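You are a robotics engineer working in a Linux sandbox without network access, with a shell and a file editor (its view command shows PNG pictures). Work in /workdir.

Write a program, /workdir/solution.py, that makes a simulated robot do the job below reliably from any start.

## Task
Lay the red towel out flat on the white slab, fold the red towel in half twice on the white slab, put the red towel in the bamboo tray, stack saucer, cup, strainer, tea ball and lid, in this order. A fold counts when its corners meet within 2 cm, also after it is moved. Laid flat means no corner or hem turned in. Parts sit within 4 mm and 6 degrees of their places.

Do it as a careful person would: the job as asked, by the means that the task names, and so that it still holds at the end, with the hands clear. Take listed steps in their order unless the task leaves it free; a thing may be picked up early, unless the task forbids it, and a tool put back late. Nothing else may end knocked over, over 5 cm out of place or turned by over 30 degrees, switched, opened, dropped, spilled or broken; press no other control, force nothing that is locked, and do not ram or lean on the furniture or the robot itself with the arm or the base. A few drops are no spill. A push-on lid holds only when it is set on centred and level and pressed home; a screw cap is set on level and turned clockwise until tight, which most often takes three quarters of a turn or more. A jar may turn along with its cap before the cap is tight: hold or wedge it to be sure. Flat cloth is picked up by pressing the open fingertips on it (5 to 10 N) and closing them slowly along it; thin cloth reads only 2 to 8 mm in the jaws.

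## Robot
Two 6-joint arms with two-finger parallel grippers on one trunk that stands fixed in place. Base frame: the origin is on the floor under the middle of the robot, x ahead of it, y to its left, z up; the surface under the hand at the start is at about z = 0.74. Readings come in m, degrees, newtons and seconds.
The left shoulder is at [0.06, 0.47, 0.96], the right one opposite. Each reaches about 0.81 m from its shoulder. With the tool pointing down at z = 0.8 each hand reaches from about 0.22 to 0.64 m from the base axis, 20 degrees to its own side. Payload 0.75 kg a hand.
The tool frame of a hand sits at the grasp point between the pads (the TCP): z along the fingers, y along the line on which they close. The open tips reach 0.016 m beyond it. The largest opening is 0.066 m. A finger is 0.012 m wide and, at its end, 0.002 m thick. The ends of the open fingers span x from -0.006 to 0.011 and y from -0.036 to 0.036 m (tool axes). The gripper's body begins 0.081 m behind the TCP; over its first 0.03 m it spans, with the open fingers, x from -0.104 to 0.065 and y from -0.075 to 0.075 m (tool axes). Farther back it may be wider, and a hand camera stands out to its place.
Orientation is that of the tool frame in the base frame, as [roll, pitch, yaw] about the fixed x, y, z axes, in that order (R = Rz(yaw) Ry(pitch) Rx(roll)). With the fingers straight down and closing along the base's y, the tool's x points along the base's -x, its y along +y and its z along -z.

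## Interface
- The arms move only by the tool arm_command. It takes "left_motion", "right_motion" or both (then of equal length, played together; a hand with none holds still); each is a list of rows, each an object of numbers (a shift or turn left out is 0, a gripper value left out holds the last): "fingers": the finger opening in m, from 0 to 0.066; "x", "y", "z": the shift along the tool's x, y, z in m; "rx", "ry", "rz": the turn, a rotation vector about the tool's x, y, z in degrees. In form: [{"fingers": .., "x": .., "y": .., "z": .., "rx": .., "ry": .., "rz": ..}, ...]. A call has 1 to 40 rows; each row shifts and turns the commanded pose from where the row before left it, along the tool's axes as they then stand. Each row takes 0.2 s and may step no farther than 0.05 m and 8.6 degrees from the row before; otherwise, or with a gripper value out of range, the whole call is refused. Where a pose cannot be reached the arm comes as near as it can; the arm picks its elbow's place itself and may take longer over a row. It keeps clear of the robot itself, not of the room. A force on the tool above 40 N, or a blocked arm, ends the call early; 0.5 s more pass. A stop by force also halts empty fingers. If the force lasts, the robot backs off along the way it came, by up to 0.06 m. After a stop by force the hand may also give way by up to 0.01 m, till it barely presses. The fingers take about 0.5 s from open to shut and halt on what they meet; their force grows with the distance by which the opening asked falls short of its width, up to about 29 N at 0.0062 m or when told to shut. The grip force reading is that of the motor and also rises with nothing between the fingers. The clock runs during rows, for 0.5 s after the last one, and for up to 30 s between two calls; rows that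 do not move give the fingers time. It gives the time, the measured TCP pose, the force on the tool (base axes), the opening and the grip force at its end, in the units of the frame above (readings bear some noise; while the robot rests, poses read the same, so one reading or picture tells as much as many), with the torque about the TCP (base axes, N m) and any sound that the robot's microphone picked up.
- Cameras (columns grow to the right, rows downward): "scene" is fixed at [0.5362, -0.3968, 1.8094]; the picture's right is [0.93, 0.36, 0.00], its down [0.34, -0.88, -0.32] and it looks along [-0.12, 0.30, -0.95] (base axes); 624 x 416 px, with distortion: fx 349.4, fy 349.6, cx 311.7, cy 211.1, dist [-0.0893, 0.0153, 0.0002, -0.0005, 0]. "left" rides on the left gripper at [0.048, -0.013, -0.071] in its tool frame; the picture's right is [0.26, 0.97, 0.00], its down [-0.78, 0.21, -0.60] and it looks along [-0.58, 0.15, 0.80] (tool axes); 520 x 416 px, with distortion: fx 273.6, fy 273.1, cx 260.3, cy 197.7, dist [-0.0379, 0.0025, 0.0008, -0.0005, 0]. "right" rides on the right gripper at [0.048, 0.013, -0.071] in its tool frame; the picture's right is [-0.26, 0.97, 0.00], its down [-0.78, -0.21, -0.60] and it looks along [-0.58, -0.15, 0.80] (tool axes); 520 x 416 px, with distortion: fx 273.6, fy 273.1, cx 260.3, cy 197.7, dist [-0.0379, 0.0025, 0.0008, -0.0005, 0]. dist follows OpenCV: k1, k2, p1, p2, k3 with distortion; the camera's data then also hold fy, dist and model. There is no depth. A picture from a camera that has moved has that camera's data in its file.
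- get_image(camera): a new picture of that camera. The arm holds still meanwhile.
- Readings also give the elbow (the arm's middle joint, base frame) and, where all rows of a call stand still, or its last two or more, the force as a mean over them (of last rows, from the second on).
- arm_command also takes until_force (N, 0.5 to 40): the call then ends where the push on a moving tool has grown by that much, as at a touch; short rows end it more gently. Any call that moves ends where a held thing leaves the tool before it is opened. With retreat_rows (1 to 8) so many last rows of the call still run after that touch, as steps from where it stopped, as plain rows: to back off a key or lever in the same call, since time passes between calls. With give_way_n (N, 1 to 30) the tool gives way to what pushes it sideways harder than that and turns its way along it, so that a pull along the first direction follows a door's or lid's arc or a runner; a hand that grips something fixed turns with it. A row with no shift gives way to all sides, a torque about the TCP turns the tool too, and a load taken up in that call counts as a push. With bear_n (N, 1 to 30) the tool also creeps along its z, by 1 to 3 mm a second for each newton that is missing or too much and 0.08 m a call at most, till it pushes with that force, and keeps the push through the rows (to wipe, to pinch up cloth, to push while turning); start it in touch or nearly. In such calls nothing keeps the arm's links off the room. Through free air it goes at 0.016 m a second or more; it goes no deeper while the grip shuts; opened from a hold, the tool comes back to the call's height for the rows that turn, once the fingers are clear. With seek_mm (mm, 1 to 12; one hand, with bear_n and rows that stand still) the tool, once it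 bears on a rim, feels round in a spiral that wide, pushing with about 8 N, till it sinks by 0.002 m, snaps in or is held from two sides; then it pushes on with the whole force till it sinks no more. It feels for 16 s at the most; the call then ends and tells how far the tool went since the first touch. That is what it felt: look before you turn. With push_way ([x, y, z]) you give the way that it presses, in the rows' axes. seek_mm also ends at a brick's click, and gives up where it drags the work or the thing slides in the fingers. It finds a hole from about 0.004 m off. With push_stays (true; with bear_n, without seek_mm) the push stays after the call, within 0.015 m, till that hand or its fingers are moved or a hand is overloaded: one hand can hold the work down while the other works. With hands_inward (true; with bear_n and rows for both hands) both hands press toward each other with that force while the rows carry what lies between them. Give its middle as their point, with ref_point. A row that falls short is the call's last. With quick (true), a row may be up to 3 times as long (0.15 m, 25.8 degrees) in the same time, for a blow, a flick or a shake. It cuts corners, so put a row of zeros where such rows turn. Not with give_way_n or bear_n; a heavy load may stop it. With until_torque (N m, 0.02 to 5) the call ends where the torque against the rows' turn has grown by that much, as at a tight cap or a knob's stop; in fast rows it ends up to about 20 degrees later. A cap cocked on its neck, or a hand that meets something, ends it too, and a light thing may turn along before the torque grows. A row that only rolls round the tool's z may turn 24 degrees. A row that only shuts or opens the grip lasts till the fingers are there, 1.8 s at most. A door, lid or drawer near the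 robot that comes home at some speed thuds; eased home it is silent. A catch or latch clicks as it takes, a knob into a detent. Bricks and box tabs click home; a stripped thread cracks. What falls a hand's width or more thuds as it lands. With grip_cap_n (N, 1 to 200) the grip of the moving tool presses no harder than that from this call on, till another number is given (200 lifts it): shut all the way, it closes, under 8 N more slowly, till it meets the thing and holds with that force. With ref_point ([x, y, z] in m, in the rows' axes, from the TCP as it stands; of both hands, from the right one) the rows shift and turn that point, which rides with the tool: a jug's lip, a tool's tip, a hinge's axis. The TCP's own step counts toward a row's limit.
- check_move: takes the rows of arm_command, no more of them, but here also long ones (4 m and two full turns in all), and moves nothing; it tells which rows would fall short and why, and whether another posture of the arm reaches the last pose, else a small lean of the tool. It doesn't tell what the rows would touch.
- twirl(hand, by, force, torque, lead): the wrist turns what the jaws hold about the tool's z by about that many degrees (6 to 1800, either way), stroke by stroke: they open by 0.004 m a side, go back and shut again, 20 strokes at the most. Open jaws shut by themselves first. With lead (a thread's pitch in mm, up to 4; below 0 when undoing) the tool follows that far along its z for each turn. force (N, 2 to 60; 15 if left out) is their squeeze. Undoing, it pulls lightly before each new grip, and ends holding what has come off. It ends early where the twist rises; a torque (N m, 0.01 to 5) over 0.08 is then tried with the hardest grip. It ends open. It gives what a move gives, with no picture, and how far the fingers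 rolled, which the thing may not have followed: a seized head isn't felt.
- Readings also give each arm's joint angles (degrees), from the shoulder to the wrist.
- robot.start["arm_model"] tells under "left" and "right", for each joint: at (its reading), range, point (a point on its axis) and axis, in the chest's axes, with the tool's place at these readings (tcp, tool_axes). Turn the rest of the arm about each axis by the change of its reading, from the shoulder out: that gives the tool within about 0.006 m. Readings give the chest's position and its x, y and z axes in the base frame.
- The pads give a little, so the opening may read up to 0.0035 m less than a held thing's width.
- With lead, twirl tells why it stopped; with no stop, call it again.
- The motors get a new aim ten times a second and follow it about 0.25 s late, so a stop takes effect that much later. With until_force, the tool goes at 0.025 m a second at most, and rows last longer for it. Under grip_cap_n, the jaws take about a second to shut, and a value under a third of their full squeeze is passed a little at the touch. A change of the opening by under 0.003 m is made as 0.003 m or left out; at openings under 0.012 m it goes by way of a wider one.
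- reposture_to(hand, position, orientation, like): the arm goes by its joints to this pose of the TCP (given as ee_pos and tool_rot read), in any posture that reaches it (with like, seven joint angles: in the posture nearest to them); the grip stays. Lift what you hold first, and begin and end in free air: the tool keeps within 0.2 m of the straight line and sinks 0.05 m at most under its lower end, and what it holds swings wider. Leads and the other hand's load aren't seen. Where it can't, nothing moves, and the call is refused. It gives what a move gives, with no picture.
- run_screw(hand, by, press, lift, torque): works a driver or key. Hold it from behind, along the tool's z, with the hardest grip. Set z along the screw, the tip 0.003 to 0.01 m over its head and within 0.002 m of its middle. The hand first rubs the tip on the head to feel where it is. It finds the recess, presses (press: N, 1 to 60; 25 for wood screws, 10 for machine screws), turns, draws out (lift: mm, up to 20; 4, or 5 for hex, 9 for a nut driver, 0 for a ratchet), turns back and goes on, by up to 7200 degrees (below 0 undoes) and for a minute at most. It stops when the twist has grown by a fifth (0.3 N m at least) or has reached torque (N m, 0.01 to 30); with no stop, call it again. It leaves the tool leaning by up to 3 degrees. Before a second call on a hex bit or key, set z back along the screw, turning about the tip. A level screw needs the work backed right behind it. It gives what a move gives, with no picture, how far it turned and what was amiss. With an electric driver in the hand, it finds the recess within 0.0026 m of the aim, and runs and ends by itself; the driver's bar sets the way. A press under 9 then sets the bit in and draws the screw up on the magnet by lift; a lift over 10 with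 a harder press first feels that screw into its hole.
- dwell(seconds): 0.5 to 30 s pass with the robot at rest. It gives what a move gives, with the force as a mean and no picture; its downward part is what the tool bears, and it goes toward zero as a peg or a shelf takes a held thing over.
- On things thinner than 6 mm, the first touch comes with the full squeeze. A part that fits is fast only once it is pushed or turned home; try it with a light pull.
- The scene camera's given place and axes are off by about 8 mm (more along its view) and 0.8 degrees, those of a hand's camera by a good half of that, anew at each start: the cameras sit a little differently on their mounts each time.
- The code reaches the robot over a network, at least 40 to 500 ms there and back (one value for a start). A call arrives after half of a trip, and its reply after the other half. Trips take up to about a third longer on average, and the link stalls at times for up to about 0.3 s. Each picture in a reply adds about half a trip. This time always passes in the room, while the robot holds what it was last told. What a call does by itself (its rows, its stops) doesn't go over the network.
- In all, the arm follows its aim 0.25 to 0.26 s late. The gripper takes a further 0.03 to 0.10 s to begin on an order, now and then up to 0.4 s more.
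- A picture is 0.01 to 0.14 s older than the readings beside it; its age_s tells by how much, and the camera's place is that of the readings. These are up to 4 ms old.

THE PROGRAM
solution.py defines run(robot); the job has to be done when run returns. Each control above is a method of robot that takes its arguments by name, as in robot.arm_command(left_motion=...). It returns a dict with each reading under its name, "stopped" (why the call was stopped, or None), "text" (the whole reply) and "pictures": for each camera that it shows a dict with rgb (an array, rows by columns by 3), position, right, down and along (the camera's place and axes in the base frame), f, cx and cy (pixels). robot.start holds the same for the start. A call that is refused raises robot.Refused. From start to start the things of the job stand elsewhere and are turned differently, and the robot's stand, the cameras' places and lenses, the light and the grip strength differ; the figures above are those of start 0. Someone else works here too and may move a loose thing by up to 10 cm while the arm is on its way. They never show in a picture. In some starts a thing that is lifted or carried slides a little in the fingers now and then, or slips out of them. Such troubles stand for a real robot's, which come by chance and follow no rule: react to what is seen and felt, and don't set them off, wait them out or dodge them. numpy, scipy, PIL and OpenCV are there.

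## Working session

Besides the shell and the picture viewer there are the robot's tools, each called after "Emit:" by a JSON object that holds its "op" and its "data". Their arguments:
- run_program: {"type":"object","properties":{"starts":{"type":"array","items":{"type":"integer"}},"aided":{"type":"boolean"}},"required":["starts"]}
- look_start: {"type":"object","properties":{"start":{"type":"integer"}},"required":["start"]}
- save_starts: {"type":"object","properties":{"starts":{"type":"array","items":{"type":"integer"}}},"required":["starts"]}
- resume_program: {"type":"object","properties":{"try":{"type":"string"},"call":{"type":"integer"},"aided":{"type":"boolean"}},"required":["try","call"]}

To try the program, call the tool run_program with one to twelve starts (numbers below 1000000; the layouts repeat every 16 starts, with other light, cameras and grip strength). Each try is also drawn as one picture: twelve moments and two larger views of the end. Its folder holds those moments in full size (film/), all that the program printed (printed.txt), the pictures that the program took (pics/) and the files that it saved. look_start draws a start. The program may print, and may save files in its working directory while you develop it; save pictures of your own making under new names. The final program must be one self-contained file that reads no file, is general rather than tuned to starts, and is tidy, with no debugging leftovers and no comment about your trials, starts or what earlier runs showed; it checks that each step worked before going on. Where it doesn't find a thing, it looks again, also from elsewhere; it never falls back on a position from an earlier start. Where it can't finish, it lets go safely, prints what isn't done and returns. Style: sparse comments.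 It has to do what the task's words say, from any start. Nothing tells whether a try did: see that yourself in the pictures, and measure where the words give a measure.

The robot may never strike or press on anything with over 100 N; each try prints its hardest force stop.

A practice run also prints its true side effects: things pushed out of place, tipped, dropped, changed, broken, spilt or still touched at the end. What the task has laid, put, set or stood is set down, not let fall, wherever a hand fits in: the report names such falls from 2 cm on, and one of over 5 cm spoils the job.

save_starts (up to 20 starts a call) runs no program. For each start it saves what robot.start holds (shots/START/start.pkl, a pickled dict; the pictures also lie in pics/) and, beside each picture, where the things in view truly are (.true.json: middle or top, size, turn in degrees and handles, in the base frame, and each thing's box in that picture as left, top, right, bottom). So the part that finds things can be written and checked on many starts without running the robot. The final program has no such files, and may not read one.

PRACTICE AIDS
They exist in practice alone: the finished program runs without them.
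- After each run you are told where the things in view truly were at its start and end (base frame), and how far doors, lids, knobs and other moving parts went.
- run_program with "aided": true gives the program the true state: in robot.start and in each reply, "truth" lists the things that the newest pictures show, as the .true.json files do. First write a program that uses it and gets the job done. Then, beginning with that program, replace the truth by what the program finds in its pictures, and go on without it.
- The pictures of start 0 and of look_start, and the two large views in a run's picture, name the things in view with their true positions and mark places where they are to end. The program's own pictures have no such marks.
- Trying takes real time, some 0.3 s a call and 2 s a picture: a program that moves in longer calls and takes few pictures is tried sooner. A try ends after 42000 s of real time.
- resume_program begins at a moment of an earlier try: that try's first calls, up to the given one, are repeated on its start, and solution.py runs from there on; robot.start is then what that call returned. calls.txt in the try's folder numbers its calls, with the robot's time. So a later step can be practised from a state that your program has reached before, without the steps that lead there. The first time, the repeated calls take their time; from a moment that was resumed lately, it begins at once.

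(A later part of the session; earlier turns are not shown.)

View /workdir/v/m.png

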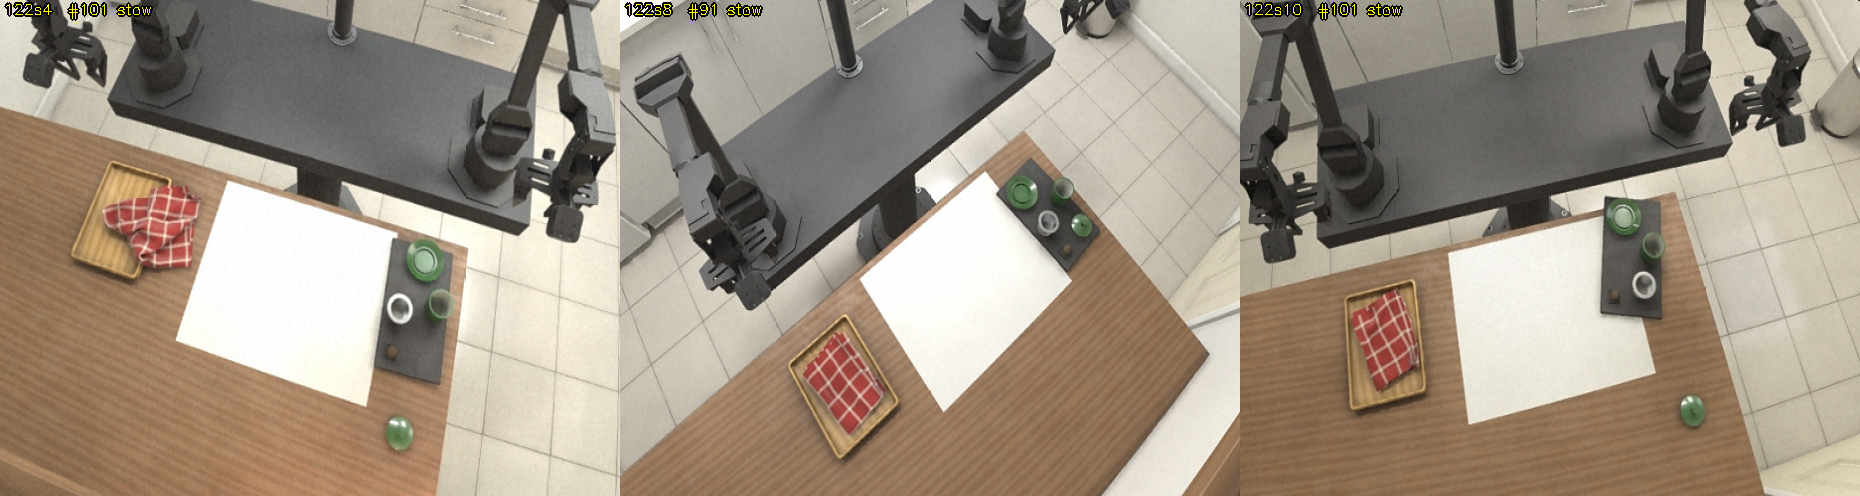

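```bash
cd /workdir && wc -l src/{base,cam,calib,cloth,dev,towel,flat,tray,fold,parts,tea,e54}.py
```

```text
   291 src/base.py
   118 src/cam.py
   120 src/calib.py
   207 src/cloth.py
   157 src/dev.py
   151 src/towel.py
   304 src/flat.py
    68 src/tray.py
   247 src/fold.py
   181 src/parts.py
   304 src/tea.py
    15 src/e54.py
  2163 total
```

```bash
cd /workdir && cat src/base.py src/cam.py
```

```text
from functools import cached_property

import numpy as np
import cv2
from scipy import ndimage, optimize
from scipy.spatial.transform import Rotation as Rot

TIP = np.array([0.003, 0.0, 0.016])     # middle of the fingertips, tool axes
UPPER, FORE, WRIST = np.array([0.0595, 0.0, 0.3]), 0.3, 0.2
LOW = np.radians([-170, -100, 24, -170, 16, -172])
HIGH = np.radians([170, 68, 174, 170, 123, 172])
BAND = np.radians([0.12, 0.7, 0.4, 0.25, 0.22, 0.15])      # how far friction holds a joint behind its order
STIFF = np.array([45.0, 160, 140, 12, 35, 12])              # N m a radian
BODY_BALLS = [(x, y, -0.089, 0.017) for x in (-0.014, 0.014) for y in (-0.06, -0.03, 0, 0.03, 0.06)] + \
             [(-0.085, 0, -0.115, 0.031), (-0.045, 0, -0.125, 0.02), (0, 0, -0.125, 0.032), (0, 0, -0.16, 0.032)]
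FINGER_BALLS = [(0.003, 0.001, 0.011, 0.006), (0.002, 0.005, -0.004, 0.011), (0.001, 0.008, -0.027, 0.018), (0, 0.008, -0.055, 0.027)]
SHUT_FINGERS = np.array([(x, s * y, z) for s in (-1, 1) for xs, y, z in (((-2, 9), 4, 16), ((-12, 14), 17, -14), ((-28, 26), 42, -45)) for x in xs]) / 1000
OPEN = 0.066
SLAB = (0.4, 0.5)
UP = np.array([0.0, 0.0, 1.0])


class Trouble(Exception):
    pass


class Slip(Exception):
    pass


# ---------------------------------------------------------------- geometry

def unit(v):
    v = np.asarray(v, float)
    return v / max(np.linalg.norm(v), 1e-9)


def dist(a, b):
    return float(np.linalg.norm(np.asarray(a)[:2] - np.asarray(b)[:2]))


def heading(v):
    return np.degrees(np.arctan2(v[1], v[0]))


def direction(deg):
    return np.array([np.cos(np.radians(deg)), np.sin(np.radians(deg)), 0.0])


def wrap(angle, period=360.0):
    return (angle + period / 2) % period - period / 2


def at(p, z):
    return np.array([p[0], p[1], z], float)


def about_y(a):
    c, s = np.cos(a), np.sin(a)
    return np.array([[c, 0, s], [0, 1, 0], [-s, 0, c]])


def about_z(a):
    c, s = np.cos(a), np.sin(a)
    return np.array([[c, -s, 0], [s, c, 0], [0, 0, 1]])


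def turned(vector):
    return cv2.Rodrigues(np.array(vector, float))[0]


def turn_between(Ra, Rb):
    return Rot.from_matrix(Ra.T @ Rb).as_rotvec()


def tool(yaw, tilt=0.0, spin=0.0):
    """Fingers down, leaning by tilt toward the heading yaw and closing across it, then spun about their own axis."""
    return about_z(np.radians(yaw)) @ about_y(np.radians(180 - tilt)) @ about_z(np.radians(spin))


# ---------------------------------------------------------------- arms

class Hand:
    """Poses are those of the fingertips' middle; joint vectors are in radians, without the offsets the motors don't see."""

    def __init__(self, name, start):
        self.name, self.side = name, 1.0 if name == 'left' else -1.0
        self.shoulder = np.array(start['chest position'], float) + start['arm_model'][name]['point'][1]
        self.offset, self.shift = np.zeros(6), np.zeros(3)
        self.mount = self.load = None
        self.read(start)
        self.order = self.aim = self.slack = self.q

    def links(self, q):
        upper = about_z(q[0]) @ about_y(q[1])
        fore = upper @ about_y(q[2])
        R = fore @ about_z(q[3]) @ about_y(q[4]) @ about_z(q[5])
        elbow = self.shoulder + self.shift + upper @ UPPER
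        wrist = elbow + FORE * fore[:, 2]
        return elbow, wrist, wrist + WRIST * R[:, 2], R

    def forward(self, q):
        _, _, tcp, R = self.links(q)
        return tcp + R @ TIP, R

    def inverse(self, tip, R, near):
        w = tip - R @ TIP - WRIST * R[:, 2] - self.shoulder - self.shift
        upper, crook = np.linalg.norm(UPPER), np.arctan2(UPPER[0], UPPER[2])
        bend = np.arccos(np.clip((w @ w - upper ** 2 - FORE ** 2) / (2 * upper * FORE), -1, 1))
        rise = np.arctan2(np.hypot(w[0], w[1]), w[2]) - np.arctan2(FORE * np.sin(bend), upper + FORE * np.cos(bend))
        arm = [np.arctan2(w[1], w[0]), rise - crook, bend + crook]
        M = (about_z(arm[0]) @ about_y(arm[1] + arm[2])).T @ R
        a, b, c = np.arctan2(M[1, 2], M[0, 2]), np.arccos(np.clip(M[2, 2], -1, 1)), np.arctan2(M[2, 1], -M[2, 0])
        return near + wrap(np.array(arm + [a, b, c]) - near, 2 * np.pi)

    def read(self, reply):
        n, s = self.name, -self.side
        j = reply[n + '_joint angles']
        R = Rot.from_euler('xyz', reply[n + '_tool_rot'], degrees=True).as_matrix()
        rough = np.radians([s * j[0], j[1], j[3], s * j[4], j[5], s * j[6]])
        fine = self.inverse(reply[n + '_ee_pos'] + self.shift + R @ TIP, R, rough)
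        self.q = fine if np.abs(fine - rough).max() < 0.01 else rough
        self.gap, self.force = reply[n + '_finger_gap'], np.array(reply[n + '_ft_force'], float)

    def order_for(self, aim, gain=1.0):
        """The order that brings the joints to aim: friction holds each a dead band behind its order, at slack."""
        change = aim - self.slack
        moves = np.abs(change) > 0.15 * BAND
        self.slack = np.where(moves, self.slack + change, self.slack)
        self.order = np.where(moves, self.slack + np.sign(change) * BAND - (1 - gain) * change, self.order)
        self.aim = aim
        return self.order

    def row(self, a, b):
        (_, _, p, R), (_, _, p2, R2) = self.links(a), self.links(b)
        return [*map(float, R.T @ (p2 - p)), *map(float, np.degrees(turn_between(R, R2)))]

    def pushing(self, force):
        """The aim at which the soft joints push with this force where the fingertips are held up."""
        tip = self.forward(self.aim)[0]
        return self.aim + np.array([(self.forward(self.aim + 1e-4 * e)[0] - tip) @ force for e in np.eye(6)]) / 1e-4 / STIFF

    @property
    def pose(self):
        return self.forward(self.q + self.offset)

    @property
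    def tip(self):
        return self.pose[0]

    @property
    def goal(self):
        return self.forward(self.aim + self.offset)

    def bearing(self, p):
        return heading(np.asarray(p)[:2] - self.shoulder[:2])

    def reaches(self, tip, R, spare=0.0):
        q = self.inverse(np.asarray(tip, float), R, np.array([0, 0, 1, 0, 1.0, 0]))
        return bool(np.all(q > LOW + np.radians(spare)) and np.all(q < HIGH - np.radians(spare)))

    def tilt_for(self, tip, yaw, wish=0.0):
        """The tilt nearest to wish with which tip is reached with ease, or None."""
        tilts = sorted(np.arange(-45.0, 80.0), key=lambda t: abs(t - wish))
        return next((t for t in tilts if self.reaches(tip, tool(yaw, t), 4)), None)

    def lean(self, tip, yaw=None, wish=0.0):
        yaw = self.bearing(tip) if yaw is None else yaw
        tilt = self.tilt_for(tip, yaw, wish)
        if tilt is None:
            raise Trouble(f'the {self.name} hand does not reach {np.round(tip, 2)}')
        return tool(yaw, tilt)

    def ease(self, tip, R, spare=4.0):
        """R, leant toward or away from the shoulder by as little as the reach needs."""
        axis = np.cross(direction(self.bearing(tip)), UP)
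        for tilt in sorted(np.radians(np.arange(-60.0, 80.0, 2)), key=abs):
            if self.reaches(tip, turned(tilt * axis) @ R, spare):
                return turned(tilt * axis) @ R
        raise Trouble(f'the {self.name} hand does not reach {np.round(tip, 2)}')

    def balls(self, tip, R, gap=OPEN):
        """Centres and radii of balls that fill the hand and the forearm."""
        fingers = [(x, s * (gap / 2 + y), z, r) for s in (-1, 1) for x, y, z, r in FINGER_BALLS]
        own = np.array(BODY_BALLS + fingers + [(0.05, -0.013 * self.side, -0.073, 0.017)])
        elbow, wrist, tcp, _ = self.links(self.inverse(np.asarray(tip, float), R, np.array([0, 0, 1, 0, 1.0, 0])))
        return np.r_[tcp + own[:, :3] @ R.T, np.linspace(wrist, elbow, 7)], np.r_[own[:, 3], [0.035] * 7]


def space(a, b):
    """Least distance between two sets of balls."""
    return float((np.linalg.norm(a[0][:, None] - b[0], axis=2) - a[1][:, None] - b[1]).min())


class Rig:
    def __init__(self, robot):
        self.robot = robot
        self.left, self.right = Hand('left', robot.start), Hand('right', robot.start)
        self.hands = (self.left, self.right)
        self.last = robot.start
        self.table = 0.74
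        self.scene = self.slab = self.slab_yaw = self.border = None
        self.white = {}

    def send(self, tracks, free=True, gain=1.0, **options):
        """tracks: hand -> [(joints, opening)], one a row. True if all rows were played."""
        rows = {h: [] for h in tracks}
        for steps in zip(*tracks.values()):
            before = {h: h.order for h in tracks}
            moves = {h: h.order_for(aim, gain) - before[h] for h, (aim, _) in zip(tracks, steps)}
            for n in range(1, 200):
                parts = [[h.row(before[h] + moves[h] * k / n, before[h] + moves[h] * (k + 1) / n) for k in range(n)] for h in tracks]
                if np.all(np.linalg.norm(np.reshape(parts, (-1, 2, 3)), axis=2) < (0.045, 7.8)):
                    break
            for h, own, (_, opening) in zip(tracks, parts, steps):
                grip = {} if opening is None else {'fingers': float(np.clip(opening, 0, OPEN))}
                rows[h] += [dict(zip(('x', 'y', 'z', 'rx', 'ry', 'rz'), row), **grip) for row in own]
        played = True
        for k in range(0, len(rows[h]), 40):
            if played:
                self.last = self.robot.arm_command(**{h.name + '_motion': r[k:k + 40] for h, r in rows.items()}, **options)
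                played = not (self.last['stopped'] or 'short by' in self.last['text'])
        for h in self.hands:
            h.read(self.last)
        for h in tracks:
            if not played:
                h.order = h.aim = h.slack = h.q
            elif free:
                h.order, h.slack = h.order + h.q - h.slack, h.q
        return played

    def go(self, goals, step=0.03, turn=6.0, rest=0, **options):
        """goals: hand -> (tip, rotation, opening) or a list of such; None keeps a value. The hands move together."""
        goals = {h: g if isinstance(g, list) else [g] for h, g in goals.items()}
        tracks = {h: [] for h in goals}
        now = {h: h.goal for h in goals}
        for k in range(len(next(iter(goals.values())))):
            legs, n = {}, 1
            for h, g in goals.items():
                tip, R, opening = (tuple(g[k]) + (None, None))[:3]
                tip, R = now[h][0] if tip is None else np.asarray(tip, float), now[h][1] if R is None else R
                legs[h] = (*now[h], tip, turn_between(now[h][1], R), opening)
                n = max(n, np.linalg.norm(tip - now[h][0]) / step, np.degrees(np.linalg.norm(legs[h][3])) / turn)
                now[h] = (tip, R)
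            n = int(np.ceil(n - 1e-6))
            for h, (a, Ra, b, w, opening) in legs.items():
                for i in range(1, n + 1):
                    near, tip = (tracks[h][-1][0] if tracks[h] else h.aim) + h.offset, a + (b - a) * i / n
                    q = h.inverse(tip, h.ease(tip, Ra @ turned(w * i / n), 0), near)
                    tracks[h].append((q - h.offset, opening))
        return self.send({h: t + [t[-1]] * rest for h, t in tracks.items()}, **options)

    def settle(self, hands, within=0.0015, tries=3, height=None):
        """Repeats the last aim till the fingertips are there, within that much aside and that height."""
        for _ in range(tries):
            off = [h for h in hands if dist(h.tip, h.goal[0]) > within or abs(h.tip[2] - h.goal[0][2]) > (height or within)]
            if off:
                self.send({h: [(h.aim, None)] * 2 for h in off}, gain=0.5)

    def fingers(self, hands, opening, **options):
        """Moves only the fingers, and waits till they stand."""
        for _ in range(6):
            before = [h.gap for h in hands]
            self.last = self.robot.arm_command(**{h.name + '_motion': [{'fingers': float(opening)}] for h in hands}, **options)
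            for h in self.hands:
                h.read(self.last)
            if all(abs(h.gap - gap) < 0.0004 or abs(h.gap - opening) < 0.001 for h, gap in zip(hands, before)):
                break

    def picture(self, camera):
        return self.robot.get_image(camera=camera)['pictures'][camera]

    def look(self, hand=None):
        return self.place(View(self.picture(hand.name if hand else 'scene'), hand))

    def place(self, view):
        hand = view.hand
        if self.scene is None:
            return view
        view.white = self.white[hand]
        view.clear = np.ones(view.rgb.shape[:2], np.uint8)
        if hand:
            _, _, tcp, R = hand.links(hand.q + hand.offset)
            view.p, view.R = tcp + R @ hand.mount[0], R @ hand.mount[1]
            if hand.gap > 0.02:
                view.clear[hand.fingers] = 0
            else:
                cv2.fillConvexPoly(view.clear, cv2.convexHull(view.pixels(tcp + SHUT_FINGERS @ R.T).astype(np.int32)), 0)
        else:
            view.p, view.R = self.scene
        return view


# ---------------------------------------------------------------- cameras

class View:
    """A picture with the place and axes that its camera really had."""

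    def __init__(self, picture, hand=None):
        self.rgb, self.hand = picture['rgb'], hand
        self.K = np.array([[picture['f'], 0, picture['cx']], [0, picture.get('fy', picture['f']), picture['cy']], [0, 0, 1.0]])
        self.lens = np.array(picture.get('dist', np.zeros(5)), float)
        u, _, v = np.linalg.svd(np.array([picture['right'], picture['down'], picture['along']], float).T)
        self.p, self.R = np.array(picture['position'], float), u @ v
        self.f = self.K[0, 0]

    def pixels(self, points):
        c = (np.asarray(points, float) - self.p) @ self.R
        depth = np.where(c[..., 2] > 1e-3, c[..., 2], np.nan)
        x, y = c[..., 0] / depth, c[..., 1] / depth
        k1, k2, p1, p2, k3 = self.lens
        r = x * x + y * y
        r = np.where(r < 2.5, r, np.nan)
        s = 1 + r * (k1 + r * (k2 + r * k3))
        u, v = x * s + 2 * p1 * x * y + p2 * (r + 2 * x * x), y * s + p1 * (r + 2 * y * y) + 2 * p2 * x * y
        return np.nan_to_num(np.stack([u * self.K[0, 0] + self.K[0, 2], v * self.K[1, 1] + self.K[1, 2]], -1), nan=-1e4)

    def sights(self, pixels):
        """Lines of sight in the camera's own axes."""
        pixels = np.asarray(pixels, float).reshape(-1, 1, 2)
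        if not len(pixels):
            return np.zeros((0, 3))
        stop = (cv2.TERM_CRITERIA_COUNT, 20, 0)
        flat = cv2.undistortPointsIter(pixels, self.K, self.lens, None, None, stop).reshape(-1, 2)
        return np.c_[flat, np.ones(len(flat))]

    def on_plane(self, pixels, z):
        rays = self.sights(pixels) @ self.R.T
        return self.p + rays * ((z - self.p[2]) / np.minimum(rays[:, 2], -1e-3))[:, None]

    def within(self, pixels, margin=2):
        h, w = self.rgb.shape[:2]
        return np.all((pixels >= margin) & (pixels <= np.array([w, h]) - 1 - margin), -1)


def sample(image, pixels):
    pixels = np.asarray(pixels, float)
    if image.ndim == 3:
        return np.stack([sample(image[..., k], pixels) for k in range(image.shape[2])], -1)
    return ndimage.map_coordinates(image, [pixels[..., 1], pixels[..., 0]], order=1, mode='nearest')


def edge_points(image, least):
    """Sub-pixel edge points of a smooth one-channel image, with normals toward the brighter side."""
    gx, gy = cv2.Sobel(image, cv2.CV_32F, 1, 0) / 8, cv2.Sobel(image, cv2.CV_32F, 0, 1) / 8
    size = np.hypot(gx, gy)
    ys, xs = np.nonzero(size[4:-4, 4:-4] > least)
    ys, xs = ys + 4, xs + 4
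    points, mid = np.c_[xs, ys].astype(float), size[ys, xs]
    normals = np.c_[gx[ys, xs], gy[ys, xs]] / mid[:, None]
    back, front = sample(size, points - normals), sample(size, points + normals)
    crest = (mid >= back) & (mid > front)
    shift = 0.5 * (back - front) / np.minimum(back - 2 * mid + front, -1e-6)
    return (points + shift[:, None] * normals)[crest], normals[crest]


def bamboo(rgb):
    r, g, b = np.moveaxis(rgb, -1, 0)
    return (g - b > 1.02 * (r - g)) & (g - b > 0.15 * g) & (r > 0.98 * g) & (r > 0.3)


def slab_edges(view):
    """Points where white borders on wood, and the normals toward the white."""
    rgb = cv2.GaussianBlur(view.rgb.astype(np.float32), (0, 0), 1.0) + 1
    points, normals = edge_points(np.ascontiguousarray(rgb[..., 2]), 7)
    white, wood = sample(rgb, points + 3.5 * normals), sample(rgb, points - 3.5 * normals)
    r, g, b = (wood / white).T
    keep = (white[:, 2] > 100) & (white[:, 0] < 1.3 * white[:, 2]) & (wood[:, 0] > 55)
    keep &= (r > 1.3 * b) & (r < 2.6 * b) & (r > 1.15 * g) & (r < 1.7 * g) & (g > 1.1 * b)
    for way in (3.5, 6, 9, 13, 18):
        keep &= ~bamboo(sample(rgb, points - way * normals) / white)
    return points[keep], normals[keep]


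def rectangle(centre, yaw, size, z):
    """Corners, counter-clockwise from the near right one."""
    signs = np.array([[-1, -1], [1, -1], [1, 1], [-1, 1]]) * np.asarray(size) / 2
    return at(centre, z) + np.c_[signs, np.zeros(4)] @ about_z(yaw).T


def find_slab(view, z):
    """Rough centre and yaw of the slab: its edge points vote for them."""
    points, normals = slab_edges(view)
    spots = view.on_plane(points, z)[:, :2]
    along = view.on_plane(points + normals[:, ::-1] * [1, -1], z)[:, :2] - spots
    inward = view.on_plane(points + normals, z)[:, :2] - spots
    across = along[:, ::-1] * [1, -1] / np.linalg.norm(along, axis=1)[:, None]
    across *= np.sign(np.sum(across * inward, 1))[:, None]
    grid = np.stack(np.meshgrid(np.arange(0.2, 0.8, 0.008), np.arange(-0.4, 0.4, 0.008)), -1).reshape(-1, 2)
    best = (0, None, 0)
    for yaw in np.radians(np.arange(-20, 21, 2)):
        axes, votes = about_z(yaw)[:2, :2], np.zeros(len(grid))
        local, facing, centres = spots @ axes, across @ axes, grid @ axes
        for k in (0, 1):
            for sign in (-1, 1):
                own = local[facing[:, k] * -sign > 0.95][::2]
                near = np.abs(own[:, k] - centres[:, k, None] - sign * SLAB[k] / 2) < 0.008
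                near &= np.abs(own[:, 1 - k] - centres[:, 1 - k, None]) < SLAB[1 - k] / 2
                votes += np.sqrt(near.sum(1))
        if votes.max() > best[0]:
            best = (votes.max(), grid[votes.argmax()], yaw)
    return best[1:] if best[0] > 10 else None


def off_line(p, R, sights, a, b):
    """Angle by which each sight misses the line from a to b, and the line's normal in the picture."""
    normal = R.T @ np.cross(b - p, a - p)
    normal /= np.hypot(normal[0], normal[1])
    return sights @ normal, normal[:2]
```

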